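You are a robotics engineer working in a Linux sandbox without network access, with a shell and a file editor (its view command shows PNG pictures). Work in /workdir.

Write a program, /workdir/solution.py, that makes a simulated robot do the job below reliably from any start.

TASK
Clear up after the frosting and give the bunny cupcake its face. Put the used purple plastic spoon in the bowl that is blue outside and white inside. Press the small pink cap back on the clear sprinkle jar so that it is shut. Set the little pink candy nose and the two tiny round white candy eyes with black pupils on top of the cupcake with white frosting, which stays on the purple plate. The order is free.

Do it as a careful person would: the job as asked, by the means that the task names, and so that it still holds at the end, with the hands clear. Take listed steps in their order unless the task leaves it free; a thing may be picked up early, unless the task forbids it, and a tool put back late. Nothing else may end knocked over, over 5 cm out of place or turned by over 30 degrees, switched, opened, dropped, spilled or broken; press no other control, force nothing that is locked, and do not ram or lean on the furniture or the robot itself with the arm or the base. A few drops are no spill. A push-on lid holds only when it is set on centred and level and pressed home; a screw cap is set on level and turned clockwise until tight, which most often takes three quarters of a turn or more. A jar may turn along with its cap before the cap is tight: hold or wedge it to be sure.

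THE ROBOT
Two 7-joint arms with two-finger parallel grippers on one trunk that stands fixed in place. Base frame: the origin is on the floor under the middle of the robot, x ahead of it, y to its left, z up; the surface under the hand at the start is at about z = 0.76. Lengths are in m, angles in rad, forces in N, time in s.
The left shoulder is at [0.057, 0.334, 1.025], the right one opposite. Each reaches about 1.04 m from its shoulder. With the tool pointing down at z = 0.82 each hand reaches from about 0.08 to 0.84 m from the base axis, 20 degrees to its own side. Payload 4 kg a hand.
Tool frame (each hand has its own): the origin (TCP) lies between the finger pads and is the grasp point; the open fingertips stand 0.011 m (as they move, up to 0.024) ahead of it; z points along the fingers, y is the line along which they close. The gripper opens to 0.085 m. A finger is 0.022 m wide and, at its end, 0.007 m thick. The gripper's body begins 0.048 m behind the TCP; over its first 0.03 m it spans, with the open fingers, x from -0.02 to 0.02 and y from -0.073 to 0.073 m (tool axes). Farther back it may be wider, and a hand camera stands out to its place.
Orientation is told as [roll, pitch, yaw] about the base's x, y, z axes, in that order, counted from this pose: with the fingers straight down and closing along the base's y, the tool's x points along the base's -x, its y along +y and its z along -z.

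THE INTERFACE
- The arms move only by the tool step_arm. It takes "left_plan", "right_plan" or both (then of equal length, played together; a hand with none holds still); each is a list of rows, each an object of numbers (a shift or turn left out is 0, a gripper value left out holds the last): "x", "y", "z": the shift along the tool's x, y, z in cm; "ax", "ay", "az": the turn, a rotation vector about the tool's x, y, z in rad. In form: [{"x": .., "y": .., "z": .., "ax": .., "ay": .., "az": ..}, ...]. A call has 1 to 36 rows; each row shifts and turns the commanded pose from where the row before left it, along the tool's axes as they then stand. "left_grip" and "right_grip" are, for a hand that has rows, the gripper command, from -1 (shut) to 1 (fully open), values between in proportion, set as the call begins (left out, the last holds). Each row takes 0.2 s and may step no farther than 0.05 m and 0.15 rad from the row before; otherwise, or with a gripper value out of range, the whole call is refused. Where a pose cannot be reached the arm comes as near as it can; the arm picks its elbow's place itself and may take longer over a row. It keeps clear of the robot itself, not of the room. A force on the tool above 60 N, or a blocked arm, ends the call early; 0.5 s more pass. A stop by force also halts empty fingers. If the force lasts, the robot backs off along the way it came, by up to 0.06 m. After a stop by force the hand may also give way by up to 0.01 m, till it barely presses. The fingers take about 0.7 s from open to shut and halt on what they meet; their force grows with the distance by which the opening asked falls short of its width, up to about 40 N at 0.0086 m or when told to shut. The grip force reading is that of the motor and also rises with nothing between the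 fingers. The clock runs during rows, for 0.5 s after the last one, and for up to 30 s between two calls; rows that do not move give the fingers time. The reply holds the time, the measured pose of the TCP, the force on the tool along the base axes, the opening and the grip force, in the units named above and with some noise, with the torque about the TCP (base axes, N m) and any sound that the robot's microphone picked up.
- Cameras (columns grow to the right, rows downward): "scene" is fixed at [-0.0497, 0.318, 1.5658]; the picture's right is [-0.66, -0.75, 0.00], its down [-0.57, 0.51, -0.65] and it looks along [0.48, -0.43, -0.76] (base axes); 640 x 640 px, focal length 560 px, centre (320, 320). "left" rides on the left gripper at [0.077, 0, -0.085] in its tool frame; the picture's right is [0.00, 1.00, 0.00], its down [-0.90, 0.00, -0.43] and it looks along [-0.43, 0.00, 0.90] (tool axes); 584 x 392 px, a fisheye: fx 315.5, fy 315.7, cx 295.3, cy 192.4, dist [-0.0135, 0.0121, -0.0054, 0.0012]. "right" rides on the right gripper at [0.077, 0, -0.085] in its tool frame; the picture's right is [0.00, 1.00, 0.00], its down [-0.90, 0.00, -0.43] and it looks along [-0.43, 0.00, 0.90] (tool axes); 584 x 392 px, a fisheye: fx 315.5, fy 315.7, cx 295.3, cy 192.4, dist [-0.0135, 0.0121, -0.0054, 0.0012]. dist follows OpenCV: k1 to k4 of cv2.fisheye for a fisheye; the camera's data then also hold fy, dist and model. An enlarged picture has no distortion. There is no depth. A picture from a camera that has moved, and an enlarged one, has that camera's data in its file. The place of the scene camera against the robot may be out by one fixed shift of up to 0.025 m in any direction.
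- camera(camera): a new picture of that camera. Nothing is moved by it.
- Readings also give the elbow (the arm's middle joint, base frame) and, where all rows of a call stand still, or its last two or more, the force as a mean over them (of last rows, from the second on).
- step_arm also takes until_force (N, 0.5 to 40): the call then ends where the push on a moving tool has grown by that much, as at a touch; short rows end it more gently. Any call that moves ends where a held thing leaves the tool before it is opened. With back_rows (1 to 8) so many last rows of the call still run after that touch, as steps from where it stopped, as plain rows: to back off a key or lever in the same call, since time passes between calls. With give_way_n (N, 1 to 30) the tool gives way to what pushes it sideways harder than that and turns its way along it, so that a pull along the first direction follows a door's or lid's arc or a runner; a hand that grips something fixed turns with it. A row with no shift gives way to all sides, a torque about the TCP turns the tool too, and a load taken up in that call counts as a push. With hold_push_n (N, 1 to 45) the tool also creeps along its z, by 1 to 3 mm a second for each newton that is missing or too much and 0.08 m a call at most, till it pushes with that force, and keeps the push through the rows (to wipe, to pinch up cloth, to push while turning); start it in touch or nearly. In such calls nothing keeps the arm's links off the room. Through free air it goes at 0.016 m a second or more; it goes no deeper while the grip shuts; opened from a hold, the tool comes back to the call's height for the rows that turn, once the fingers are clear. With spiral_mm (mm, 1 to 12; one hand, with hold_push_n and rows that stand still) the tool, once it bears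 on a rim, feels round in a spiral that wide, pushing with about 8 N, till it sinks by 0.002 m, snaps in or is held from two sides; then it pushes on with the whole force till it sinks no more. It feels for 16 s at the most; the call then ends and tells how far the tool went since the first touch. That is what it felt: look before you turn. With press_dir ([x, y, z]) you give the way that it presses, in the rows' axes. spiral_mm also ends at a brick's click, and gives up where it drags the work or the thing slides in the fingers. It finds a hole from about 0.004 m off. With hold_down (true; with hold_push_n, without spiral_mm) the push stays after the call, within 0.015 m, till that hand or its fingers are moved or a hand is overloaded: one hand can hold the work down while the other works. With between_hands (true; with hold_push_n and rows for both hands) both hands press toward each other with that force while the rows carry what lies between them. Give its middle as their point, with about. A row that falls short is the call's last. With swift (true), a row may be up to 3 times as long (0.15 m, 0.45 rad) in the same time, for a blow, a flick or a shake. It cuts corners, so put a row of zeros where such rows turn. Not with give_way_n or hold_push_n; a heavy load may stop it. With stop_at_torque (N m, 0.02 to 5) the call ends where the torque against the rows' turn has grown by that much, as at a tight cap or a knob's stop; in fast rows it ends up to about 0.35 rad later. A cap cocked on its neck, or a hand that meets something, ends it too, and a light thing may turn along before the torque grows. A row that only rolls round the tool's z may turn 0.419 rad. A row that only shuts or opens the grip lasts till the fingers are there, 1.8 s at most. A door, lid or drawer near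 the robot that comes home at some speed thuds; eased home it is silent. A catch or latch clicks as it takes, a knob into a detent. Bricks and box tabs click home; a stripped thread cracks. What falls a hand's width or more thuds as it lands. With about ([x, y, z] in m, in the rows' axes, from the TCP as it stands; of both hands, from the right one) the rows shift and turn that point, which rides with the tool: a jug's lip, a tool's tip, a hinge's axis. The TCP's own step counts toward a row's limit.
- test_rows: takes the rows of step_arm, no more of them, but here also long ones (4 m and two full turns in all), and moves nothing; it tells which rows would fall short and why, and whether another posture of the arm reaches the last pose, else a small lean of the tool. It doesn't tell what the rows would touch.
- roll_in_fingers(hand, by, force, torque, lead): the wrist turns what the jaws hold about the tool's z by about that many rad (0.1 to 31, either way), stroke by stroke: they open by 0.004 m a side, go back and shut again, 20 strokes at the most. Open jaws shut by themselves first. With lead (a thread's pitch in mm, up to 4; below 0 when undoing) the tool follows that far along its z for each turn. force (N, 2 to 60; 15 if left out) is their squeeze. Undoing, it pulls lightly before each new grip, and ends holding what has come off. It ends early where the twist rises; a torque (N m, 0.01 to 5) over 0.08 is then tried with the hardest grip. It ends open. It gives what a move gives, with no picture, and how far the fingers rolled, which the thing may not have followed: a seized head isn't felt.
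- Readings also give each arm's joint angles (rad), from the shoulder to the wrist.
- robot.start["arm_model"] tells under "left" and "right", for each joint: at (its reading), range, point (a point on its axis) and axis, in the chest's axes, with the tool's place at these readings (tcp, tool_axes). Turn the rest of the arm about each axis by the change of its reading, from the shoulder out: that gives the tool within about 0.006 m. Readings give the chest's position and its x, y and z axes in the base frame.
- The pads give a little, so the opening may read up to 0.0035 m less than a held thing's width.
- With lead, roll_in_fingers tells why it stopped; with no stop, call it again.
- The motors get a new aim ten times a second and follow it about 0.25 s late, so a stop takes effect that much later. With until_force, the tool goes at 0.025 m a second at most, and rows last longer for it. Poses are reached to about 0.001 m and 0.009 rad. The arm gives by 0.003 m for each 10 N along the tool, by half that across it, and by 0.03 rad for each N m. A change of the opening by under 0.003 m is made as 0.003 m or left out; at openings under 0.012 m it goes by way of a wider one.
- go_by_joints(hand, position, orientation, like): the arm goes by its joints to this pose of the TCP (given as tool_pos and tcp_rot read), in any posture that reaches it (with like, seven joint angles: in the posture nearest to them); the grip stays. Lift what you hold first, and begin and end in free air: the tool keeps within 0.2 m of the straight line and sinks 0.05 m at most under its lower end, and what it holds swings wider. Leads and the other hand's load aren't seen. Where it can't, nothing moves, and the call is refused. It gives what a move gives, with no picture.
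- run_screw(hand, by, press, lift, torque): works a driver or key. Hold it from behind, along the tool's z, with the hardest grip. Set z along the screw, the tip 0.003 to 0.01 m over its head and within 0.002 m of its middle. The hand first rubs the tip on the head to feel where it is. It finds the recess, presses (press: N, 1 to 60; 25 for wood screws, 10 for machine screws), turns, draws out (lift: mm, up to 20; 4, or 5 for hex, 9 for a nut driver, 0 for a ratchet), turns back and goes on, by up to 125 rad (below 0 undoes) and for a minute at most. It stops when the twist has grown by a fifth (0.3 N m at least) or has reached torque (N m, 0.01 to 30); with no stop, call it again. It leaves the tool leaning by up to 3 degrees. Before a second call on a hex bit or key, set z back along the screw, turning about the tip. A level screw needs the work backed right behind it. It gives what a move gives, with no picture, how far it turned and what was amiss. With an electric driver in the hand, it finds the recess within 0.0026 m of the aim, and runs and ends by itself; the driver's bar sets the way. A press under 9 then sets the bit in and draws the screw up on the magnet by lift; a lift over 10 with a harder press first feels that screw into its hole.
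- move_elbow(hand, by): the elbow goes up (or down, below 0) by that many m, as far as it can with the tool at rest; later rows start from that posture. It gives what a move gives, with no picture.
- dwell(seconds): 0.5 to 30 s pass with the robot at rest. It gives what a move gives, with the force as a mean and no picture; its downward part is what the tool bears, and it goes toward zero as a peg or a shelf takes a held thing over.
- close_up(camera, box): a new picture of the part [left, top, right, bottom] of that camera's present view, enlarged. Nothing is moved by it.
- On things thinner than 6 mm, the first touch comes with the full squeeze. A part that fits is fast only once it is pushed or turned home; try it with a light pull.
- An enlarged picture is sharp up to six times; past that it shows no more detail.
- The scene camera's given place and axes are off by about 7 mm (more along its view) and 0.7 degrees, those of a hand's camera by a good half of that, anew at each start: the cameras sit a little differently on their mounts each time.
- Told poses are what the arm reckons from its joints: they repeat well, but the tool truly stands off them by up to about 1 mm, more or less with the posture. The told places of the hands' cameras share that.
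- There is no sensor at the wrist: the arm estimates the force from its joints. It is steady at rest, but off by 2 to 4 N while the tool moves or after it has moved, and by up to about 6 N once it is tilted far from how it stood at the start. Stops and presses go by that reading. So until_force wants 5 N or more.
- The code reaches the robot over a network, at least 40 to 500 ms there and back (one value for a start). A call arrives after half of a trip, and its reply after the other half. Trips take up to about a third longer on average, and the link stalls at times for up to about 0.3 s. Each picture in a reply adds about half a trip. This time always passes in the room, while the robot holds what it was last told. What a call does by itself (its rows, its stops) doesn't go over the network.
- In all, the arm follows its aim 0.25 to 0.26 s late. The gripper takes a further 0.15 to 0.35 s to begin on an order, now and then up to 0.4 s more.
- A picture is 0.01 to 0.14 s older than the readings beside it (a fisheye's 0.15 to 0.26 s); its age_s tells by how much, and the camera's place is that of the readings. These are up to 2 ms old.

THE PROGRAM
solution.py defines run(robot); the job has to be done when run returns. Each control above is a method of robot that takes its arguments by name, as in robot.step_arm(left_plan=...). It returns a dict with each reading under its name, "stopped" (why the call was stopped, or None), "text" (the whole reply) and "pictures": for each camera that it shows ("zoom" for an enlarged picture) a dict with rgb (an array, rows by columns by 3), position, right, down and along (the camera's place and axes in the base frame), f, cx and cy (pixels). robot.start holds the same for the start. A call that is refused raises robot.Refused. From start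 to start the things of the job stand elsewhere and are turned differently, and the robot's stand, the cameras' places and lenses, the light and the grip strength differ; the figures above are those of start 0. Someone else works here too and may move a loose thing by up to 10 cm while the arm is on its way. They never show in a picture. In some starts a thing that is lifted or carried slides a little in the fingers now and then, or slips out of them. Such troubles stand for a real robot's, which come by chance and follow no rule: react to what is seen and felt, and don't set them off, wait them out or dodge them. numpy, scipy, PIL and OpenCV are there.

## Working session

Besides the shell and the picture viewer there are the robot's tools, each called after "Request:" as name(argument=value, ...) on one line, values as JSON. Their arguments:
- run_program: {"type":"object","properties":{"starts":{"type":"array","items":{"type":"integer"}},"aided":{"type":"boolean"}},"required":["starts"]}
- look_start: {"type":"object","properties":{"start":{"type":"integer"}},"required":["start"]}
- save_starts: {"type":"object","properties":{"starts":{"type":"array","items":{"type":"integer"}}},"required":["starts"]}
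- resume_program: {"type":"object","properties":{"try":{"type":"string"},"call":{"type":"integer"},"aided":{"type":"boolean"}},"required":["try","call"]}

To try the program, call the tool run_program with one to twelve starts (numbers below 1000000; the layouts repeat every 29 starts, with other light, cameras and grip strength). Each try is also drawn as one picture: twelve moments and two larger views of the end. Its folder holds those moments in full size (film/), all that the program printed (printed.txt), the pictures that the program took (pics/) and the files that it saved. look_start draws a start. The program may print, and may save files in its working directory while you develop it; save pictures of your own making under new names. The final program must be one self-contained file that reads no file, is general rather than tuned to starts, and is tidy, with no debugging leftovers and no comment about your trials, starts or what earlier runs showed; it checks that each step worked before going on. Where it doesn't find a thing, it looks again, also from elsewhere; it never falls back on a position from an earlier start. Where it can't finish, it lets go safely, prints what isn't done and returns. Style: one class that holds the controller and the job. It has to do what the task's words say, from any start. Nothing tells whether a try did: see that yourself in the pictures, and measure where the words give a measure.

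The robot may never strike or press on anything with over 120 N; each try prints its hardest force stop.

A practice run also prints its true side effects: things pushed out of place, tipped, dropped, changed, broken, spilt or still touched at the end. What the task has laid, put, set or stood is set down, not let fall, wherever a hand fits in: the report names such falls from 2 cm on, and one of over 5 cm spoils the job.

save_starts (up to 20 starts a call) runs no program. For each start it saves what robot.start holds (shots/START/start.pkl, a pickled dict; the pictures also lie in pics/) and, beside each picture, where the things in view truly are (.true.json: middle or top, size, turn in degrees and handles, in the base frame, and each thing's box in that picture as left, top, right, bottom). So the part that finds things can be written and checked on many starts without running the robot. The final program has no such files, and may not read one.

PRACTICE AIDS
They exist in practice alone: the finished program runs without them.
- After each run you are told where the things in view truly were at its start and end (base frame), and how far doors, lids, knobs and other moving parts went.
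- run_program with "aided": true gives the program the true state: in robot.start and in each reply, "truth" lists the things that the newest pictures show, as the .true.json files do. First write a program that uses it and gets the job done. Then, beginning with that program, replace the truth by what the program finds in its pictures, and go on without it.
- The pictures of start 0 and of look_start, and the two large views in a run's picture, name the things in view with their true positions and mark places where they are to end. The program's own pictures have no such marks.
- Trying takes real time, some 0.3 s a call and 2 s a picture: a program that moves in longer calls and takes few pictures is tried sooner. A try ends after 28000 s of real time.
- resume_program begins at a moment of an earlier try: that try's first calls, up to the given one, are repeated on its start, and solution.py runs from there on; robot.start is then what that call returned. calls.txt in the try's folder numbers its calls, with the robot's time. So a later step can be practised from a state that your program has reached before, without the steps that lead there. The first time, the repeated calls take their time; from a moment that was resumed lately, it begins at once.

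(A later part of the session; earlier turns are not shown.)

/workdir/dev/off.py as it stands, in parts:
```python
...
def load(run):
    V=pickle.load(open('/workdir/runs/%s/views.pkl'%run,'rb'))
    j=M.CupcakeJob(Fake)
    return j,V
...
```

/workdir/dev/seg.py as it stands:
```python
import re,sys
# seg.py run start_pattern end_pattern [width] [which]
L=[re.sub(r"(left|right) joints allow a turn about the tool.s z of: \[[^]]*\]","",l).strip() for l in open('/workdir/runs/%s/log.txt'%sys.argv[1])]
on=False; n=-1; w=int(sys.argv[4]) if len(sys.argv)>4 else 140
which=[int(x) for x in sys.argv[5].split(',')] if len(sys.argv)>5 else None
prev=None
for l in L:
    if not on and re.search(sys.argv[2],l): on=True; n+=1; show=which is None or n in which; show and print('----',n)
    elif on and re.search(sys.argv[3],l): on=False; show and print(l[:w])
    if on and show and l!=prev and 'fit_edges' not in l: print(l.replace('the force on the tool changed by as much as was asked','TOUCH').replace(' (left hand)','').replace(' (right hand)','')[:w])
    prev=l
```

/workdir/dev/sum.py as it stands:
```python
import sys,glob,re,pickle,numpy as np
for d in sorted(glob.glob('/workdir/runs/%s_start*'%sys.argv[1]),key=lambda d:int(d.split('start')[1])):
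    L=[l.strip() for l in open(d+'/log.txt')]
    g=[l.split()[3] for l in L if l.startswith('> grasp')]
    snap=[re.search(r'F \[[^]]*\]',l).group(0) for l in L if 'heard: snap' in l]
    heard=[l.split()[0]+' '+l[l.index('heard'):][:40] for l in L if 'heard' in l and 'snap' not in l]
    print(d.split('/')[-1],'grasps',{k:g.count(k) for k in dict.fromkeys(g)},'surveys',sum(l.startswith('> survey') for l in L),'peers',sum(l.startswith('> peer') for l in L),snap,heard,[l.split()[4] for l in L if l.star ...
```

Request:
run_program(starts=[1172,75,29000,58001,87005,116009,145012,290013,580015,870017], aided=true)

```text
start 1172: the program ran to its end; ended at 468 s after 224 calls; force stops 0; side effects: none; picture: runs/032_start1172/film.png
truly, at the start (base frame, m): plastic spoon middle [0.437, -0.433, 0.766], turned -29.0 degrees; cereal bowl middle [0.381, -0.28, 0.794], turned -179.0 degrees; sprinkle jar middle [0.766, 0.168, 0.812], turned -121.0 degrees; candy nose middle [0.562, -0.085, 0.762], turned 59.0 degrees; frosted cupcake middle [0.352, -0.075, 0.789]; candy eye middle [0.477, -0.196, 0.762], turned 143.0 degrees; candy eye middle [0.483, 0.031, 0.762], turned 174.0 degrees; sugar bunny ear middle [0.392, -0.133, 0.765], turned 114.0 degrees; sugar bunny ear middle [0.404, -0.106, 0.765], turned 98.0 degrees; liquorice whisker middle [0.328, -0.137, 0.764], turned 150.0 degrees; plastic plate middle [0.35, -0.094, 0.77], turned 93.0 degrees; plastic plate middle [0.695, -0.234, 0.77], turned 86.0 degrees; jar cap middle [0.43, 0.19, 0.765], turned 90.0 degrees; sugar bunny ear middle [0.698, -0.272, 0.765], turned -100.0 degrees; liquorice whisker middle [0.316, -0.112, 0.764], turned 120.0 degrees; sugar bunny ear middle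 [0.728, -0.192, 0.765], turned 130.0 degrees
truly, at the end (base frame, m): plastic spoon middle [0.375, -0.252, 0.806], turned -77.0 degrees; cereal bowl middle [0.381, -0.28, 0.794], turned -179.0 degrees; sprinkle jar middle [0.77, 0.166, 0.812], turned -122.0 degrees; candy nose middle [0.359, -0.072, 0.81], turned -67.0 degrees; frosted cupcake middle [0.336, -0.074, 0.789]; candy eye middle [0.343, -0.089, 0.812], turned 126.0 degrees; candy eye middle [0.34, -0.058, 0.812], turned 136.0 degrees; plain cupcake in a blue case middle [0.39, 0.605, 0.801]; golden syrup bottle flip lid middle [0.62, 0.45, 0.931], turned to -0.0 degrees (shut 0.0, open 150.0); plastic spoon middle [0.41, 0.381, 0.766], turned -174.0 degrees; golden syrup bottle middle [0.62, 0.45, 0.843], turned 110.0 degrees; cooling rack middle [0.5, 0.64, 0.769], turned -180.0 degrees; plain cupcake in a pink case middle [0.499, 0.68, 0.801]; plain cupcake in a yellow case middle [0.609, 0.601, 0.802]; turntable platter middle [0.665, -0.48, 0.823], turned to 0.0 degrees (shut 0.0, open 360.0); cake turntable middle [0.665, -0.48, 0.786], turned 90.0 degrees
truly, parts that move: golden syrup bottle flip lid turns from 0 (shut) to 150 (open) degrees: -0 at the start, -0 to -0 on the way, -0 at the end; turntable platter turns from 0 (shut) to 360 (open) degrees: 0 at the start, 0 to 0 on the way, 0 at the end
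At the cap: the cap did not go over the jar's neck
At the nose: stopped in row 10 (right hand): the held thing left the tool; the commanded pose is now the measured one

start 75: the program ran to its end; ended at 324 s after 157 calls; force stops 0; side effects: none; picture: runs/032_start75/film.png
truly, at the start (base frame, m): plastic spoon middle [0.463, -0.346, 0.766], turned -103.0 degrees; cereal bowl middle [0.597, -0.2, 0.794], turned 90.0 degrees; sprinkle jar middle [0.584, 0.215, 0.812], turned -30.0 degrees; candy nose middle [0.613, 0.141, 0.762], turned 43.0 degrees; frosted cupcake middle [0.434, -0.031, 0.789]; candy eye middle [0.724, 0.139, 0.762], turned -69.0 degrees; candy eye middle [0.665, 0.233, 0.762], turned 130.0 degrees; sugar bunny ear middle [0.474, -0.089, 0.765], turned 114.0 degrees; plastic plate middle [0.432, -0.05, 0.77], turned 93.0 degrees; sugar bunny ear middle [0.486, -0.062, 0.765], turned 98.0 degrees; jar cap middle [0.48, 0.19, 0.765], turned 90.0 degrees; liquorice whisker middle [0.377, -0.044, 0.764], turned 90.0 degrees; golden syrup bottle flip lid middle [0.67, 0.45, 0.931], turned to -0.0 degrees (shut 0.0, open 150.0); plastic spoon middle [0.492, 0.425, 0.766], turned -174.0 degrees
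truly, at the end (base frame, m): plastic spoon middle [0.603, -0.172, 0.806], turned -100.0 degrees; cereal bowl middle [0.597, -0.2, 0.794], turned 90.0 degrees; sprinkle jar middle [0.588, 0.212, 0.812], turned -29.0 degrees; candy nose middle [0.458, -0.031, 0.81], turned 47.0 degrees; frosted cupcake middle [0.434, -0.031, 0.789]; candy eye middle [0.44, -0.015, 0.812], turned -110.0 degrees; candy eye middle [0.439, -0.046, 0.812], turned -168.0 degrees; plain cupcake in a blue case middle [0.44, 0.604, 0.801]; plastic spoon middle [0.492, 0.425, 0.766], turned -174.0 degrees; golden syrup bottle flip lid middle [0.67, 0.45, 0.931], turned to -0.0 degrees (shut 0.0, open 150.0); cooling rack middle [0.55, 0.64, 0.769], turned 180.0 degrees; golden syrup bottle middle [0.67, 0.45, 0.843], turned 110.0 degrees; jar cap middle [0.588, 0.212, 0.861], turned 91.0 degrees; plain cupcake in a yellow case middle [0.66, 0.601, 0.802]; turntable platter middle [0.715, -0.48, 0.823], turned to 0.0 degrees (shut 0.0, open 360.0); cake turntable middle [0.715, -0.48, 0.786], turned 90.0 degrees
truly, parts that move: golden syrup bottle flip lid turns from 0 (shut) to 150 (open) degrees: -0 at the start, -0 to -0 on the way, -0 at the end; turntable platter turns from 0 (shut) to 360 (open) degrees: 0 at the start, 0 to 0 on the way, 0 at the end

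start 29000: the program ran to its end; ended at 253 s after 143 calls; force stops 0; side effects: none; picture: runs/032_start29000/film.png
truly, at the start (base frame, m): plastic spoon middle [0.295, -0.181, 0.766], turned 63.0 degrees; cereal bowl middle [0.518, -0.15, 0.794], turned 90.0 degrees; sprinkle jar middle [0.346, 0.171, 0.812], turned -173.0 degrees; candy nose middle [0.575, 0.167, 0.762], turned 112.0 degrees; frosted cupcake middle [0.355, 0.019, 0.789]; candy eye middle [0.541, 0.056, 0.762], turned -127.0 degrees; golden syrup bottle flip lid middle [0.57, 0.5, 0.931], turned to -0.0 degrees (shut 0.0, open 150.0); golden syrup bottle middle [0.57, 0.5, 0.843], turned 110.0 degrees; plastic spoon middle [0.413, 0.475, 0.766], turned -174.0 degrees; sugar bunny ear middle [0.395, -0.039, 0.765], turned 114.0 degrees; ramekin middle [0.675, 0.445, 0.783], turned 90.0 degrees; sugar bunny ear middle [0.407, -0.012, 0.765], turned 98.0 degrees; jar cap middle [0.38, 0.24, 0.765], turned 90.0 degrees; liquorice whisker middle [0.331, -0.043, 0.764], turned 150.0 degrees; plastic plate middle [0.353, 0.0, 0.77], turned 93.0 degrees; liquorice whisker middle [0.319, -0.018, 0.764], turned 120.0 degrees
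truly, at the end (base frame, m): plastic spoon middle [0.526, -0.177, 0.806], turned 107.0 degrees; cereal bowl middle [0.518, -0.15, 0.794], turned 90.0 degrees; sprinkle jar middle [0.348, 0.168, 0.812], turned -173.0 degrees; candy nose middle [0.378, 0.019, 0.811], turned 112.0 degrees; frosted cupcake middle [0.355, 0.019, 0.789]; candy eye middle [0.36, 0.002, 0.813], turned 126.0 degrees; candy eye middle [0.361, 0.035, 0.812], turned -110.0 degrees; golden syrup bottle flip lid middle [0.57, 0.5, 0.931], turned to -0.0 degrees (shut 0.0, open 150.0); plastic spoon middle [0.413, 0.475, 0.766], turned -174.0 degrees; golden syrup bottle middle [0.57, 0.5, 0.843], turned 110.0 degrees; plain cupcake in a blue case middle [0.339, 0.655, 0.801]; turntable platter middle [0.615, -0.43, 0.823], turned to 0.0 degrees (shut 0.0, open 360.0); cooling rack middle [0.45, 0.69, 0.769], turned -180.0 degrees; plain cupcake in a yellow case middle [0.559, 0.651, 0.802]; plain cupcake in a pink case middle [0.449, 0.73, 0.801]; jar cap middle [0.348, 0.168, 0.861], turned 94.0 degrees
truly, parts that move: golden syrup bottle flip lid turns from 0 (shut) to 150 (open) degrees: -0 at the start, -0 to -0 on the way, -0 at the end; turntable platter turns from 0 (shut) to 360 (open) degrees: 0 at the start, 0 to 0 on the way, 0 at the end

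start 58001: the program ran to its end; ended at 388 s after 183 calls; force stops 0; side effects: none; picture: runs/032_start58001/film.png
truly, at the start (base frame, m): plastic spoon middle [0.522, -0.38, 0.766], turned 8.0 degrees; cereal bowl middle [0.562, -0.25, 0.794], turned 90.0 degrees; sprinkle jar middle [0.408, 0.055, 0.812], turned -70.0 degrees; candy nose middle [0.593, 0.152, 0.762], turned 168.0 degrees; frosted cupcake middle [0.399, -0.081, 0.789]; jar cap middle [0.43, 0.14, 0.765], turned 90.0 degrees; golden syrup bottle flip lid middle [0.62, 0.4, 0.931], turned to -0.0 degrees (shut 0.0, open 150.0); plastic spoon middle [0.457, 0.375, 0.766], turned -174.0 degrees; golden syrup bottle middle [0.62, 0.4, 0.843], turned 110.0 degrees; sugar bunny ear middle [0.439, -0.139, 0.765], turned 114.0 degrees; liquorice whisker middle [0.375, -0.143, 0.764], turned 150.0 degrees; plastic plate middle [0.397, -0.1, 0.77], turned 93.0 degrees; sugar bunny ear middle [0.451, -0.112, 0.765], turned 98.0 degrees; liquorice whisker middle [0.363, -0.118, 0.764], turned 120.0 degrees; ramekin middle [0.725, 0.345, 0.783], turned 90.0 degrees
truly, at the end (base frame, m): plastic spoon middle [0.558, -0.223, 0.806], turned -76.0 degrees; cereal bowl middle [0.571, -0.248, 0.794], turned 94.0 degrees; sprinkle jar middle [0.41, 0.052, 0.812], turned -69.0 degrees; candy nose middle [0.421, -0.081, 0.811], turned 160.0 degrees; frosted cupcake middle [0.399, -0.081, 0.789]; candy eye middle [0.406, -0.064, 0.812], turned 125.0 degrees; candy eye middle [0.404, -0.099, 0.813], turned -2.0 degrees; plain cupcake in a blue case middle [0.39, 0.554, 0.801]; golden syrup bottle flip lid middle [0.62, 0.4, 0.931], turned to -0.0 degrees (shut 0.0, open 150.0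); plastic spoon middle [0.457, 0.375, 0.766], turned -174.0 degrees; plain cupcake in a pink case middle [0.5, 0.63, 0.801]; cooling rack middle [0.5, 0.59, 0.769], turned 180.0 degrees; golden syrup bottle middle [0.62, 0.4, 0.843], turned 110.0 degrees; plain cupcake in a yellow case middle [0.61, 0.551, 0.802]; turntable platter middle [0.665, -0.53, 0.823], turned to 0.8 degrees (shut 0.0, open 360.0); liquorice whisker middle [0.375, -0.143, 0.764], turned 150.0 degrees
truly, parts that move: golden syrup bottle flip lid turns from 0 (shut) to 150 (open) degrees: -0 at the start, -0 to -0 on the way, -0 at the end; turntable platter turns from 0 (shut) to 360 (open) degrees: 0 at the start, 0 to 0.8 on the way, 0.8 at the end
At the spoon: the spoon is not between the fingers
At the spoon: the spoon has been moved, or is hidden from this side

start 87005: the program ran to its end; ended at 278 s after 148 calls; force stops 0; side effects: none; picture: runs/032_start87005/film.png
truly, at the start (base frame, m): plastic spoon middle [0.487, -0.32, 0.766], turned 39.0 degrees; cereal bowl middle [0.489, -0.153, 0.794], turned -98.0 degrees; sprinkle jar middle [0.469, 0.398, 0.812], turned 113.0 degrees; candy nose middle [0.58, 0.053, 0.762], turned 8.0 degrees; frosted cupcake middle [0.352, 0.063, 0.789]; candy eye middle [0.476, 0.183, 0.762], turned -87.0 degrees; candy eye middle [0.373, 0.19, 0.762], turned 34.0 degrees; golden syrup bottle flip lid middle [0.62, 0.5, 0.931], turned to -0.0 degrees (shut 0.0, open 150.0); sugar bunny ear middle [0.392, 0.005, 0.765], turned 114.0 degrees; sugar bunny ear middle [0.404, 0.032, 0.765], turned 98.0 degrees; jar cap middle [0.43, 0.24, 0.765], turned 90.0 degrees; liquorice whisker middle [0.328, 0.001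, 0.764], turned 150.0 degrees; plastic plate middle [0.35, 0.044, 0.77], turned 93.0 degrees; liquorice whisker middle [0.316, 0.026, 0.764], turned 120.0 degrees; golden syrup bottle middle [0.62, 0.5, 0.843], turned 110.0 degrees; liquorice whisker middle [0.295, 0.05, 0.764], turned 90.0 degrees
truly, at the end (base frame, m): plastic spoon middle [0.494, -0.179, 0.808], turned 108.0 degrees; cereal bowl middle [0.489, -0.153, 0.794], turned -98.0 degrees; sprinkle jar middle [0.469, 0.401, 0.812], turned 113.0 degrees; candy nose middle [0.375, 0.062, 0.811], turned 12.0 degrees; frosted cupcake middle [0.352, 0.063, 0.789]; candy eye middle [0.357, 0.046, 0.813], turned 37.0 degrees; candy eye middle [0.357, 0.08, 0.812], turned -36.0 degrees; jar cap middle [0.469, 0.401, 0.861], turned 82.0 degrees; plastic spoon middle [0.41, 0.519, 0.766], turned -174.0 degrees; plain cupcake in a blue case middle [0.39, 0.654, 0.801]; cooling rack middle [0.5, 0.69, 0.769], turned 180.0 degrees; plain cupcake in a pink case middle [0.5, 0.73, 0.801]; turntable platter middle [0.665, -0.43, 0.823], turned to 0.0 degrees (shut 0.0, open 360.0); cake turntable middle [0.665, -0.43, 0.786], turned 90.0 degrees
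truly, parts that move: golden syrup bottle flip lid turns from 0 (shut) to 150 (open) degrees: -0 at the start, -0 to -0 on the way, -0 at the end; turntable platter turns from 0 (shut) to 360 (open) degrees: 0 at the start, 0 to 0 on the way, 0 at the end

start 116009: the program ran to its end; ended at 280 s after 151 calls; force stops 0; side effects: none; picture: runs/032_start116009/film.png
truly, at the start (base frame, m): plastic spoon middle [0.39, -0.275, 0.766], turned 161.0 degrees; cereal bowl middle [0.631, -0.2, 0.794], turned 90.0 degrees; sprinkle jar middle [0.523, 0.275, 0.812], turned 93.0 degrees; candy nose middle [0.65, 0.084, 0.762], turned 62.0 degrees; frosted cupcake middle [0.468, -0.031, 0.789]; candy eye middle [0.613, 0.084, 0.762], turned 159.0 degrees; candy eye middle [0.738, 0.276, 0.762], turned 116.0 degrees; golden syrup bottle flip lid middle [0.67, 0.45, 0.931], turned to -0.0 degrees (shut 0.0, open 150.0); jar cap middle [0.48, 0.19, 0.765], turned 90.0 degrees; plastic spoon middle [0.526, 0.425, 0.766], turned -174.0 degrees; liquorice whisker middle [0.444, -0.093, 0.764], turned 150.0 degrees; liquorice whisker middle [0.432, -0.068, 0.764], turned 120.0 degrees; plastic plate middle [0.466, -0.05, 0.77], turned 93.0 degrees; sugar bunny ear middle [0.508, -0.089, 0.765], turned 114.0 degrees; golden syrup bottle middle [0.67, 0.45, 0.843], turned 110.0 degrees; sugar bunny ear middle [0.52, -0.062, 0.765], turned 98.0 degrees
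truly, at the end (base frame, m): plastic spoon middle [0.657, -0.206, 0.808], turned 164.0 degrees; cereal bowl middle [0.631, -0.2, 0.794], turned 90.0 degrees; sprinkle jar middle [0.523, 0.272, 0.812], turned 92.0 degrees; candy nose middle [0.492, -0.03, 0.81], turned 61.0 degrees; frosted cupcake middle [0.468, -0.031, 0.789]; candy eye middle [0.472, -0.048, 0.813], turned 45.0 degrees; candy eye middle [0.473, -0.014, 0.812], turned 90.0 degrees; jar cap middle [0.523, 0.272, 0.861], turned 90.0 degrees; plastic spoon middle [0.526, 0.425, 0.766], turned -174.0 degrees; golden syrup bottle flip lid middle [0.67, 0.45, 0.931], turned to -0.0 degrees (shut 0.0, open 150.0); cooling rack middle [0.55, 0.64, 0.769], turned -180.0 degrees; plain cupcake in a pink case middle [0.549, 0.68, 0.801]; golden syrup bottle middle [0.67, 0.45, 0.843], turned 110.0 degrees; turntable platter middle [0.715, -0.48, 0.823], turned to 0.0 degrees (shut 0.0, open 360.0); cake turntable middle [0.715, -0.48, 0.786], turned 90.0 degrees
truly, parts that move: golden syrup bottle flip lid turns from 0 (shut) to 150 (open) degrees: -0 at the start, -0 to -0 on the way, -0 at the end; turntable platter turns from 0 (shut) to 360 (open) degrees: 0 at the start, 0 to 0 on the way, 0 at the end

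start 145012: the program ran to its end; ended at 475 s after 244 calls; force stops 0; side effects: none; picture: runs/032_start145012/film.png
truly, at the start (base frame, m): plastic spoon middle [0.437, -0.433, 0.766], turned -29.0 degrees; cereal bowl middle [0.381, -0.28, 0.794], turned -179.0 degrees; sprinkle jar middle [0.766, 0.168, 0.812], turned -121.0 degrees; candy nose middle [0.562, -0.085, 0.762], turned 59.0 degrees; frosted cupcake middle [0.352, -0.075, 0.789]; jar cap middle [0.43, 0.19, 0.765], turned 90.0 degrees; sugar bunny ear middle [0.392, -0.133, 0.765], turned 114.0 degrees; liquorice whisker middle [0.328, -0.137, 0.764], turned 150.0 degrees; sugar bunny ear middle [0.404, -0.106, 0.765], turned 98.0 degrees; plastic plate middle [0.35, -0.094, 0.77], turned 93.0 degrees; liquorice whisker middle [0.316, -0.112, 0.764], turned 120.0 degrees; golden syrup bottle flip lid middle [0.62, 0.45, 0.931], turned to -0.0 degrees (shut 0.0, open 150.0); liquorice whisker middle [0.295, -0.088, 0.764], turned 90.0 degrees; plastic spoon middle [0.41, 0.381, 0.766], turned -174.0 degrees; golden syrup bottle middle [0.62, 0.45, 0.843], turned 110.0 degrees
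truly, at the end (base frame, m): plastic spoon middle [0.437, -0.433, 0.766], turned -29.0 degrees; cereal bowl middle [0.419, -0.357, 0.794], turned 179.0 degrees; sprinkle jar middle [0.768, 0.165, 0.812], turned -122.0 degrees; candy nose middle [0.375, -0.075, 0.811], turned 64.0 degrees; frosted cupcake middle [0.352, -0.075, 0.789]; candy eye middle [0.358, -0.059, 0.812], turned 77.0 degrees; candy eye middle [0.358, -0.092, 0.813], turned -145.0 degrees; plain cupcake in a blue case middle [0.39, 0.604, 0.801]; golden syrup bottle flip lid middle [0.62, 0.45, 0.931], turned to -0.0 degrees (shut 0.0, open 150.0); plastic spoon middle [0.41, 0.381, 0.766], turned -174.0 degrees; golden syrup bottle middle [0.62, 0.45, 0.843], turned 110.0 degrees; cooling rack middle [0.5, 0.64, 0.769], turned 180.0 degrees; plain cupcake in a pink case middle [0.5, 0.68, 0.801]; plain cupcake in a yellow case middle [0.61, 0.601, 0.802]; turntable platter middle [0.665, -0.48, 0.823], turned to 0.0 degrees (shut 0.0, open 360.0); cake turntable middle [0.665, -0.48, 0.786], turned 90.0 degrees
truly, parts that move: golden syrup bottle flip lid turns from 0 (shut) to 150 (open) degrees: -0 at the start, -0 to -0 on the way, -0 at the end; turntable platter turns from 0 (shut) to 360 (open) degrees: 0 at the start, 0 to 0 on the way, 0 at the end
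At the spoon: the spoon was not found
At the spoon: the spoon was not found
At the spoon: the spoon was not found
At the spoon: the spoon was not found
At the spoon: the spoon was not found
Not done: the spoon is not in the bowl

start 290013: the program ran to its end; ended at 368 s after 171 calls; force stops 0; side effects: none; picture: runs/032_start290013/film.png
truly, at the start (base frame, m): plastic spoon middle [0.317, -0.291, 0.766], turned 163.0 degrees; cereal bowl middle [0.519, -0.25, 0.794], turned 90.0 degrees; sprinkle jar middle [0.742, 0.074, 0.812], turned 91.0 degrees; candy nose middle [0.564, -0.085, 0.762], turned 53.0 degrees; frosted cupcake middle [0.356, -0.081, 0.789]; candy eye middle [0.633, 0.169, 0.762], turned -8.0 degrees; candy eye middle [0.64, 0.194, 0.762], turned -97.0 degrees; golden syrup bottle flip lid middle [0.57, 0.4, 0.931], turned to -0.0 degrees (shut 0.0, open 150.0); sugar bunny ear middle [0.396, -0.139, 0.765], turned 114.0 degrees; sugar bunny ear middle [0.408, -0.112, 0.765], turned 98.0 degrees; plastic plate middle [0.354, -0.1, 0.77], turned 93.0 degrees; liquorice whisker middle [0.332, -0.143, 0.764], turned 150.0 degrees; jar cap middle [0.38, 0.14, 0.765], turned 90.0 degrees; liquorice whisker middle [0.32, -0.118, 0.764], turned 120.0 degrees; golden syrup bottle middle [0.57, 0.4, 0.843], turned 110.0 degrees; plastic spoon middle [0.414, 0.375, 0.766], turned -174.0 degrees
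truly, at the end (base frame, m): plastic spoon middle [0.544, -0.256, 0.808], turned 167.0 degrees; cereal bowl middle [0.519, -0.25, 0.794], turned 90.0 degrees; sprinkle jar middle [0.745, 0.071, 0.812], turned 91.0 degrees; candy nose middle [0.381, -0.08, 0.81], turned 50.0 degrees; frosted cupcake middle [0.356, -0.081, 0.789]; candy eye middle [0.361, -0.096, 0.812], turned -19.0 degrees; candy eye middle [0.361, -0.066, 0.812], turned 159.0 degrees; plain cupcake in a pink case middle [0.449, 0.63, 0.801]; plastic spoon middle [0.414, 0.375, 0.766], turned -174.0 degrees; cooling rack middle [0.45, 0.59, 0.769], turned -180.0 degrees; golden syrup bottle middle [0.57, 0.4, 0.843], turned 110.0 degrees; plain cupcake in a yellow case middle [0.559, 0.551, 0.802]; turntable platter middle [0.615, -0.53, 0.823], turned to 0.0 degrees (shut 0.0, open 360.0); cake turntable middle [0.615, -0.53, 0.786], turned 90.0 degrees; liquorice whisker middle [0.332, -0.143, 0.764], turned 150.0 degrees; sugar bunny ear middle [0.396, -0.139, 0.765], turned 114.0 degrees
truly, parts that move: golden syrup bottle flip lid turns from 0 (shut) to 150 (open) degrees: -0 at the start, -0 to -0 on the way, -0 at the end; turntable platter turns from 0 (shut) to 360 (open) degrees: 0 at the start, 0 to 0 on the way, 0 at the end
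At the nose: the nose has been moved, or is hidden from this side

start 580015: the program ran to its end; ended at 373 s after 193 calls; force stops 0; side effects: none; picture: runs/032_start580015/film.png
truly, at the start (base frame, m): plastic spoon middle [0.393, -0.498, 0.766], turned 89.0 degrees; cereal bowl middle [0.515, -0.272, 0.794], turned 90.0 degrees; sprinkle jar middle [0.601, 0.212, 0.812], turned -38.0 degrees; candy nose middle [0.703, 0.074, 0.762], turned 135.0 degrees; frosted cupcake middle [0.352, -0.103, 0.789]; candy eye middle [0.612, -0.001, 0.762], turned -129.0 degrees; candy eye middle [0.546, -0.019, 0.762], turned 151.0 degrees; sugar bunny ear middle [0.392, -0.161, 0.765], turned 114.0 degrees; sugar bunny ear middle [0.404, -0.134, 0.765], turned 98.0 degrees; plastic plate middle [0.35, -0.122, 0.77], turned 93.0 degrees; liquorice whisker middle [0.328, -0.165, 0.764], turned 150.0 degrees; liquorice whisker middle [0.316, -0.14, 0.764], turned 120.0 degrees; liquorice whisker middle [0.296, -0.116, 0.764], turned 90.0 degrees; jar cap middle [0.43, 0.19, 0.765], turned 90.0 degrees; plastic plate middle [0.695, -0.262, 0.77], turned 86.0 degrees; sugar bunny ear middle [0.698, -0.3, 0.765], turned -100.0 degrees
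truly, at the end (base frame, m): plastic spoon middle [0.519, -0.3, 0.806], turned 96.0 degrees; cereal bowl middle [0.515, -0.272, 0.794], turned 90.0 degrees; sprinkle jar middle [0.602, 0.207, 0.812], turned -38.0 degrees; candy nose middle [0.374, -0.102, 0.811], turned 110.0 degrees; frosted cupcake middle [0.352, -0.103, 0.789]; candy eye middle [0.357, -0.088, 0.812], turned -25.0 degrees; candy eye middle [0.357, -0.118, 0.812], turned -176.0 degrees; plastic spoon middle [0.41, 0.353, 0.766], turned -174.0 degrees; turntable platter middle [0.665, -0.48, 0.823], turned to 0.0 degrees (shut 0.0, open 360.0); cake turntable middle [0.665, -0.48, 0.786], turned 90.0 degrees; jar cap middle [0.602, 0.207, 0.861], turned 108.0 degrees; liquorice whisker middle [0.328, -0.165, 0.764], turned 150.0 degrees; sugar bunny ear middle [0.392, -0.161, 0.765], turned 114.0 degrees; liquorice whisker middle [0.316, -0.14, 0.764], turned 120.0 degrees; sugar bunny ear middle [0.404, -0.134, 0.765], turned 98.0 degrees
truly, parts that move: golden syrup bottle flip lid turns from 0 (shut) to 150 (open) degrees: -0 at the start, -0 to -0 on the way, -0 at the end; turntable platter turns from 0 (shut) to 360 (open) degrees: 0 at the start, 0 to 0 on the way, 0 at the end
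At the nose: the nose has been moved, or is hidden from this side
At the nose: stopped in row 9 (left hand): the held thing left the tool; the commanded pose is now the measured one

start 870017: the program ran to its end; ended at 380 s after 162 calls; force stops 0; side effects: none; picture: runs/032_start870017/film.png
truly, at the start (base frame, m): plastic spoon middle [0.463, -0.346, 0.766], turned -103.0 degrees; cereal bowl middle [0.597, -0.2, 0.794], turned 90.0 degrees; sprinkle jar middle [0.584, 0.215, 0.812], turned -30.0 degrees; candy nose middle [0.613, 0.141, 0.762], turned 43.0 degrees; frosted cupcake middle [0.434, -0.031, 0.789]; candy eye middle [0.724, 0.139, 0.762], turned -69.0 degrees; candy eye middle [0.665, 0.233, 0.762], turned 130.0 degrees; liquorice whisker middle [0.41, -0.093, 0.764], turned 150.0 degrees; sugar bunny ear middle [0.474, -0.089, 0.765], turned 114.0 degrees; plastic plate middle [0.432, -0.05, 0.77], turned 93.0 degrees; liquorice whisker middle [0.398, -0.068, 0.764], turned 120.0 degrees; sugar bunny ear middle [0.486, -0.062, 0.765], turned 98.0 degrees; liquorice whisker middle [0.377, -0.044, 0.764], turned 90.0 degrees; jar cap middle [0.48, 0.19, 0.765], turned 90.0 degrees; golden syrup bottle flip lid middle [0.67, 0.45, 0.931], turned to -0.0 degrees (shut 0.0, open 150.0); plastic spoon middle [0.492, 0.425, 0.766], turned -174.0 degrees
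truly, at the end (base frame, m): plastic spoon middle [0.602, -0.172, 0.806], turned -104.0 degrees; cereal bowl middle [0.597, -0.2, 0.794], turned 90.0 degrees; sprinkle jar middle [0.588, 0.213, 0.812], turned -30.0 degrees; candy nose middle [0.457, -0.031, 0.811], turned 47.0 degrees; frosted cupcake middle [0.434, -0.031, 0.789]; candy eye middle [0.439, -0.049, 0.813], turned 179.0 degrees; candy eye middle [0.441, -0.015, 0.812], turned 106.0 degrees; plain cupcake in a blue case middle [0.44, 0.605, 0.801]; golden syrup bottle flip lid middle [0.67, 0.45, 0.931], turned to -0.0 degrees (shut 0.0, open 150.0); cooling rack middle [0.55, 0.64, 0.769], turned -180.0 degrees; plain cupcake in a pink case middle [0.549, 0.68, 0.801]; golden syrup bottle middle [0.67, 0.45, 0.843], turned 110.0 degrees; jar cap middle [0.588, 0.213, 0.861], turned 92.0 degrees; turntable platter middle [0.715, -0.48, 0.823], turned to 0.0 degrees (shut 0.0, open 360.0); cake turntable middle [0.715, -0.48, 0.786], turned 90.0 degrees
truly, parts that move: golden syrup bottle flip lid turns from 0 (shut) to 150 (open) degrees: -0 at the start, -0 to -0 on the way, -0 at the end; turntable platter turns from 0 (shut) to 360 (open) degrees: 0 at the start, 0 to 0 on the way, 0 at the end
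```

```bash
cd /workdir/dev; python3 sum.py 032; python3 seg.py 032_start145012 "> stow_spoon" "recover" 150 0 | grep -v -E "best_pose|> measure|amount" | head -60
```

```text
032_start75 grasps {'cap': 1, 'nose': 1, 'eye': 2, 'spoon': 1} surveys 1 peers 14 ['F [-4.4, 1.1, 24.8]'] [] []
032_start1172 grasps {'cap': 2, 'nose': 2, 'eye': 2, 'spoon': 1} surveys 1 peers 17 ['F [-2.7, -2.2, 21.5]'] ['#114 heard: thud stopped in row 10 (right han'] []
032_start29000 grasps {'cap': 1, 'nose': 1, 'eye': 2, 'spoon': 1} surveys 1 peers 12 ['F [-1.4, 2.5, 22.6]'] [] []
032_start58001 grasps {'cap': 1, 'nose': 1, 'eye': 2, 'spoon': 2} surveys 1 peers 16 ['F [-4.2, 2.6, 22.1]'] [] []
032_start87005 grasps {'cap': 1, 'nose': 1, 'eye': 2, 'spoon': 1} surveys 1 peers 12 ['F [2.1, -0.3, 10.4]'] [] []
032_start116009 grasps {'cap': 1, 'nose': 1, 'eye': 2, 'spoon': 1} surveys 1 peers 12 ['F [-1.8, 3.3, 19.3]'] [] []
032_start145012 grasps {'cap': 1, 'nose': 1, 'eye': 3} surveys 6 peers 17 ['F [-3.5, 0.4, 18.2]'] [] []
032_start290013 grasps {'cap': 1, 'nose': 1, 'eye': 2, 'spoon': 1} surveys 1 peers 15 ['F [-1.8, -0.1, 14.0]'] [] []
032_start580015 grasps {'cap': 1, 'nose': 2, 'eye': 2, 'spoon': 1} surveys 1 peers 18 ['F [-3.4, 1.0, 20.2]'] [] []
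032_start870017 grasps {'cap': 1, 'nose': 1, 'eye': 3, 'spoon': 1} surveys 1 peers 12 ['F [-1.8, 0.3, 18.7]'] [] []
---- 0
> stow_spoon
> find bowl
> peer right bowl [0.3783 -0.2802 0.8280] 0.0000
#143 r t276.6 n14 [0.3552 -0.2613 0.9495] F [-0.8, 1.3, -1.0] w 0.0852 g0.0
#144 VIEW 48
< measure None  cpu0.0
> peer right bowl [0.4148 -0.3546 0.8280] 0.0000
#145 r t279.4 n8 [0.3913 -0.3359 0.9499] F [-1.8, 1.9, -1.1] w 0.0852 g0.1
#146 VIEW 49
< measure [0.4181 -0.3567 0.8280] ERR[bowl] mm [-0.9  0.3] z 0.794 tilt 0 cpu0.0
> find spoon right
> peer right spoon [0.4368 -0.4333 0.7650] 0.0000
#147 r t282.1 n8 [0.4055 -0.4083 0.9203] F [-0.7, 0.7, 0.2] w 0.0852 g0.0
#148 VIEW 50
< measure None  cpu0.0
> peer right spoon [0.4368 -0.4333 0.7650] 1.8000
#149 r t287.5 n21 [0.4196 -0.4693 0.9200] F [-1.3, 0.9, -2.0] w 0.0852 g0.1
#150 VIEW 51
< measure None  cpu0.0
> survey
#151 l t289.2 n3 [0.3589 0.4791 1.0425] F [0.1, -1.4, 0.7] w 0.0852 g0.1
#151 r t289.2 n3 [0.4204 -0.4689 1.0002] F [-2.1, 1.3, -1.6] w 0.0852 g0.0
#152 l t293.2 n17 [0.5198 0.4001 1.0289] F [-1.4, -1.0, -0.2] w 0.0852 g0.0
#152 r t293.2 n17 [0.5187 -0.0207 0.9999] F [-0.4, 1.2, -1.1] w 0.0852 g0.0
#153 VIEW 52
#154 VIEW 53
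#155 l t296.4 n9 [0.5210 0.2001 1.0002] F [-3.0, 0.4, -0.3] w 0.0852 g0.0
#155 r t296.4 n9 [0.5202 -0.2798 1.0305] F [0.3, 0.3, 0.7] w 0.0852 g0.1
#156 VIEW 54
#157 VIEW 55
#158 l t301.2 n17 [0.5803 0.1804 1.0291] F [-1.4, -2.6, 1.6] w 0.0852 g0.1
#158 r t301.2 n17 [0.5503 -0.3202 1.0309] F [-0.7, 1.0, 0.4] w 0.0852 g0.0
#159 VIEW 56
#160 VIEW 57
#161 l t305.9 n17 [0.5195 0.2198 1.0309] F [-0.6, -1.4, 0.3] w 0.0852 g0.1
#161 r t305.9 n17 [0.5199 -0.1992 0.9999] F [-0.3, -1.4, -0.4] w 0.0852 g0.1
#162 VIEW 58
#163 VIEW 59
#164 l t309.5 n10 [0.5189 -0.0000 0.9996] F [-1.3, -2.5, -0.7] w 0.0852 g0.1
#164 r t309.5 n10 [0.5195 -0.4805 1.0303] F [-2.5, 2.1, 0.2] w 0.0852 g0.1
#165 VIEW 60
#166 VIEW 61
< survey None middle 0.0009 0.0008
cap ()
jar ([0.7623 0.1656 0.8640], [0.4800 0.6040 0.8640], [0.5775 0.5162 0.8640], [0.7090 -0.0838 0.8640])
bowl ([0.4176 -0.3568 0.8280])
cupcake ([0.3535 -0.0766 0.8020])
nose ()
eye ([0.5517 0.3510 0.7620])
spoon ()
bottle ([0.6226 0.4475 0.9220])  cpu6.3
!! RuntimeError the spoon was not found
> recover
```

View /workdir/runs/032_start145012/film.png

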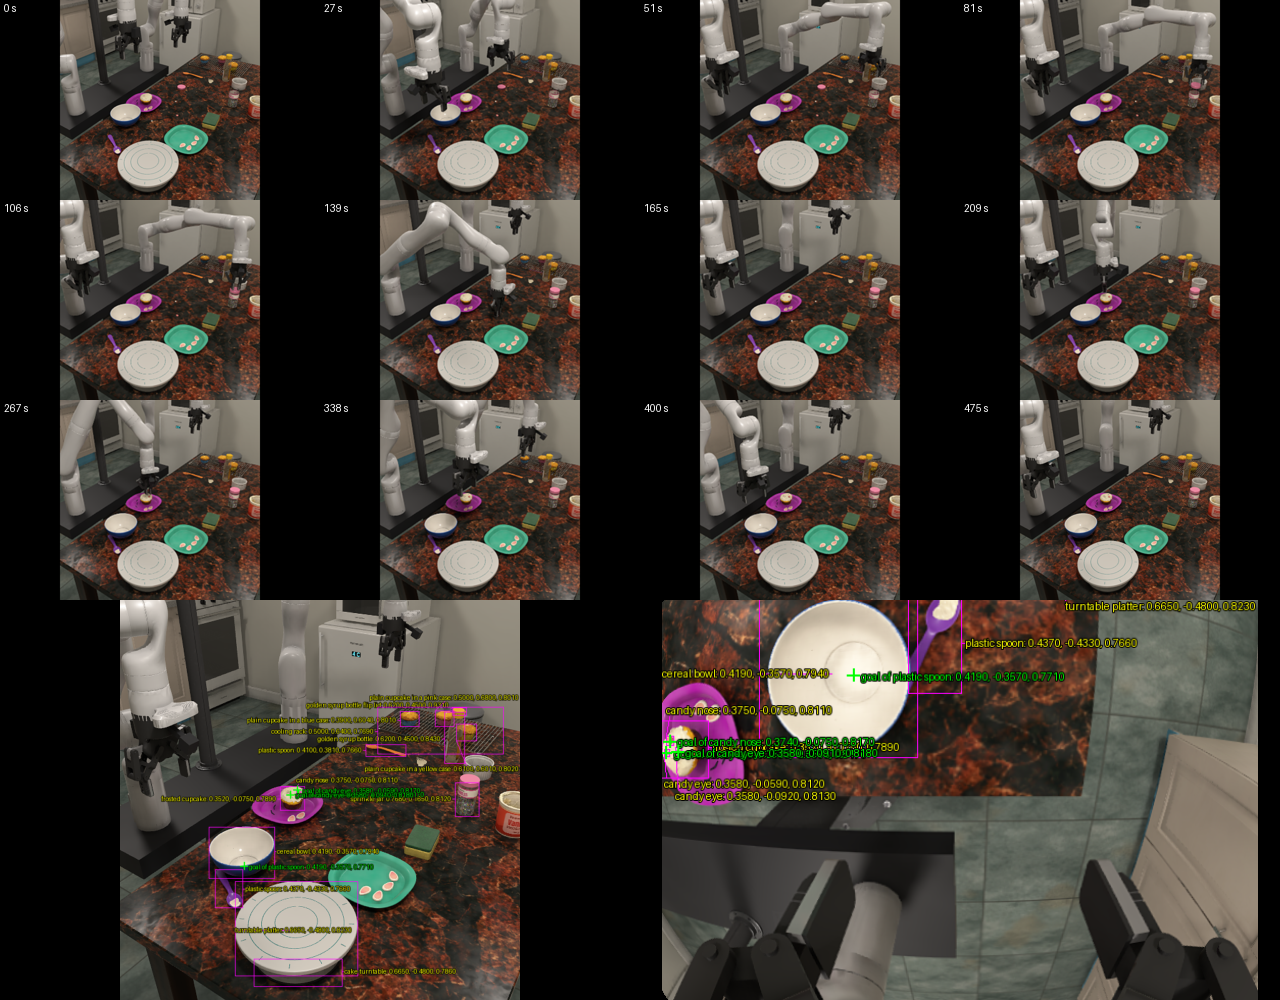

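```bash
cd /workdir/dev; cat > moves.py <<'EOF'
import pickle,os,sys,numpy as np
for run in [r for r in sorted(os.listdir('/workdir/runs')) if r[:3] in sys.argv[1].split(',')]:
    f='/workdir/runs/%s/views.pkl'%run
    if not os.path.exists(f): continue
    D=pickle.load(open(f,'rb'))
    if not isinstance(D,dict): continue
    first={}; allT={}; out=[]
    for i,v in enumerate(D['views']):
        for t in v['truth'] or []:
            c=np.array(t['centre']); n=t['name']
            if i<12:
                if all(np.linalg.norm(c-o)>0.004 for o in first.setdefault(n,[])): first[n].append(c); allT.setdefault(n,[]).append(t)
            elif n in first and not v['load'] and all(np.linalg.norm(c-o)>0.012 for o in first[n]) and abs(c[2]-first[n][0][2])<0.005:
                d=min(np.linalg.norm(c-o) for o in first[n]); first[n].append(c)
                near=sorted((np.hypot(*(c-u['centre'])[:2])-max(u['size'][:2])/2,u['name']) for m in allT for u in allT[m] if m!=n and 'size' in u and max(u['size'][:2])>0.04)[:1]
                out.append('%s@%d d%.3f gap %.3f %s'%(n,i,d,*near[0]))
    print(run,' | '.join(out)) if out else None
EOF
python3 moves.py 025,026,027,028,029,031,032
```

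```text
025_start39 liquorice whisker@12 d0.032 gap -0.037 plastic plate | frosted cupcake@15 d0.018 gap -0.060 plastic plate
026_start0 plastic spoon@46 d0.073 gap 0.164 cereal bowl
026_start1 sugar bunny ear@32 d0.085 gap -0.039 plastic plate | sugar bunny ear@47 d0.032 gap -0.043 plastic plate
026_start2 sugar bunny ear@31 d0.077 gap -0.039 plastic plate | sugar bunny ear@44 d0.038 gap -0.052 plastic plate
026_start3 sugar bunny ear@23 d0.085 gap -0.039 plastic plate | sugar bunny ear@23 d0.038 gap -0.052 plastic plate | sugar bunny ear@23 d0.032 gap -0.043 plastic plate | candy nose@27 d0.075 gap 0.144 plastic plate
026_start5 liquorice whisker@77 d0.032 gap -0.037 plastic plate
026_start6 liquorice whisker@21 d0.031 gap -0.038 plastic plate
027_start12 liquorice whisker@21 d0.032 gap -0.037 plastic plate | candy eye@31 d0.060 gap 0.092 jar cap
027_start15 liquorice whisker@22 d0.031 gap -0.038 plastic plate | candy nose@27 d0.063 gap 0.118 sprinkle jar | candy eye@27 d0.092 gap 0.176 sprinkle jar
027_start16 sugar bunny ear@12 d0.085 gap -0.039 plastic plate | sugar bunny ear@30 d0.038 gap -0.052 plastic plate | sugar bunny ear@48 d0.032 gap -0.043 plastic plate
027_start17 sugar bunny ear@48 d0.032 gap -0.043 plastic plate | sugar bunny ear@48 d0.038 gap -0.052 plastic plate
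027_start18 sugar bunny ear@12 d0.085 gap -0.039 plastic plate | sprinkle jar@21 d0.014 gap 0.178 plastic plate | sugar bunny ear@26 d0.038 gap -0.052 plastic plate | sugar bunny ear@40 d0.032 gap -0.043 plastic plate
027_start5 liquorice whisker@15 d0.032 gap -0.037 plastic plate
027_start9 sugar bunny ear@25 d0.335 gap 0.144 cereal bowl | plastic plate@27 d0.372 gap 0.105 cereal bowl | sugar bunny ear@43 d0.085 gap 0.110 cereal bowl
028_start11 liquorice whisker@21 d0.031 gap -0.038 plastic plate
028_start14 liquorice whisker@15 d0.032 gap -0.037 plastic plate
029_start58 sugar bunny ear@24 d0.038 gap -0.039 plastic plate
029_start59 candy eye@32 d0.086 gap 0.175 jar cap | sugar bunny ear@32 d0.085 gap -0.039 plastic plate | sugar bunny ear@49 d0.032 gap -0.043 plastic plate | sugar bunny ear@53 d0.038 gap -0.052 plastic plate
029_start60 sugar bunny ear@31 d0.085 gap -0.039 plastic plate | sugar bunny ear@36 d0.038 gap -0.052 plastic plate | sugar bunny ear@36 d0.032 gap -0.043 plastic plate
029_start61 sugar bunny ear@23 d0.077 gap -0.039 plastic plate | sugar bunny ear@23 d0.038 gap -0.052 plastic plate
029_start62 sugar bunny ear@29 d0.077 gap -0.039 plastic plate
029_start63 liquorice whisker@15 d0.032 gap -0.037 plastic plate
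029_start64 liquorice whisker@21 d0.031 gap -0.038 plastic plate | candy nose@25 d0.063 gap 0.077 plastic plate
029_start67 sugar bunny ear@23 d0.335 gap 0.144 cereal bowl | candy nose@27 d0.076 gap 0.131 plastic plate | plastic plate@41 d0.372 gap 0.105 cereal bowl | sugar bunny ear@41 d0.038 gap 0.146 cereal bowl | sugar bunny ear@60 d0.057 gap 0.110 cereal bowl
029_start68 liquorice whisker@21 d0.032 gap -0.037 plastic plate | candy nose@25 d0.097 gap 0.072 sprinkle jar
029_start69 liquorice whisker@21 d0.032 gap -0.037 plastic plate
031_start103 sugar bunny ear@12 d0.085 gap -0.039 plastic plate | sugar bunny ear@32 d0.038 gap -0.052 plastic plate | sugar bunny ear@91 d0.032 gap -0.043 plastic plate
031_start1178 sugar bunny ear@12 d0.085 gap -0.039 plastic plate | sugar bunny ear@25 d0.038 gap -0.052 plastic plate | candy eye@36 d0.081 gap 0.017 plastic plate | sugar bunny ear@69 d0.032 gap -0.043 plastic plate
031_start70 liquorice whisker@22 d0.032 gap -0.037 plastic plate | candy eye@43 d0.094 gap 0.032 plastic plate | frosted cupcake@51 d0.023 gap -0.085 plastic plate
031_start71 sugar bunny ear@12 d0.038 gap -0.052 plastic plate
031_start72 liquorice whisker@15 d0.032 gap -0.037 plastic plate
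031_start73 liquorice whisker@22 d0.031 gap -0.038 plastic plate | candy eye@32 d0.055 gap 0.080 plastic plate
031_start74 sugar bunny ear@12 d0.085 gap -0.039 plastic plate | sugar bunny ear@33 d0.038 gap -0.052 plastic plate | candy eye@35 d0.063 gap 0.113 sprinkle jar | sugar bunny ear@100 d0.032 gap -0.043 plastic plate
031_start75 sugar bunny ear@159 d0.085 gap -0.039 plastic plate | sugar bunny ear@170 d0.032 gap -0.043 plastic plate | sugar bunny ear@170 d0.038 gap -0.052 plastic plate
031_start76 sugar bunny ear@12 d0.085 gap -0.039 plastic plate | jar cap@19 d0.032 gap 0.116 plastic plate | sugar bunny ear@34 d0.038 gap -0.052 plastic plate | sugar bunny ear@48 d0.032 gap -0.043 plastic plate
031_start91 candy eye@31 d0.061 gap 0.108 sprinkle jar
031_start99 jar cap@19 d0.168 gap 0.143 sprinkle jar | liquorice whisker@28 d0.032 gap -0.037 plastic plate | candy nose@32 d0.085 gap 0.027 plastic plate | candy nose@40 d0.029 gap 0.007 plastic plate
032_start116009 sugar bunny ear@24 d0.335 gap 0.144 cereal bowl | plastic plate@28 d0.372 gap 0.105 cereal bowl | sugar bunny ear@47 d0.085 gap 0.110 cereal bowl | sugar bunny ear@47 d0.032 gap 0.141 cereal bowl
032_start1172 candy nose@35 d0.173 gap -0.048 plastic plate | frosted cupcake@40 d0.016 gap -0.068 plastic plate
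032_start145012 cereal bowl@42 d0.086 gap 0.006 plastic spoon
032_start290013 sugar bunny ear@12 d0.038 gap -0.052 plastic plate | liquorice whisker@22 d0.032 gap -0.037 plastic plate | candy nose@27 d0.069 gap 0.056 plastic plate
032_start58001 sugar bunny ear@50 d0.032 gap -0.043 plastic plate | plastic spoon@51 d0.093 gap 0.078 cake turntable | sugar bunny ear@51 d0.038 gap -0.052 plastic plate
032_start580015 liquorice whisker@22 d0.031 gap -0.038 plastic plate | candy nose@27 d0.058 gap 0.107 sprinkle jar | candy nose@36 d0.053 gap 0.081 sprinkle jar
032_start75 candy eye@38 d0.057 gap 0.077 sprinkle jar | sugar bunny ear@55 d0.085 gap -0.039 plastic plate | sugar bunny ear@55 d0.038 gap -0.052 plastic plate
032_start870017 sugar bunny ear@42 d0.085 gap -0.039 plastic plate | sugar bunny ear@52 d0.032 gap -0.043 plastic plate | sugar bunny ear@52 d0.038 gap -0.052 plastic plate
032_start87005 liquorice whisker@15 d0.032 gap -0.037 plastic plate
```

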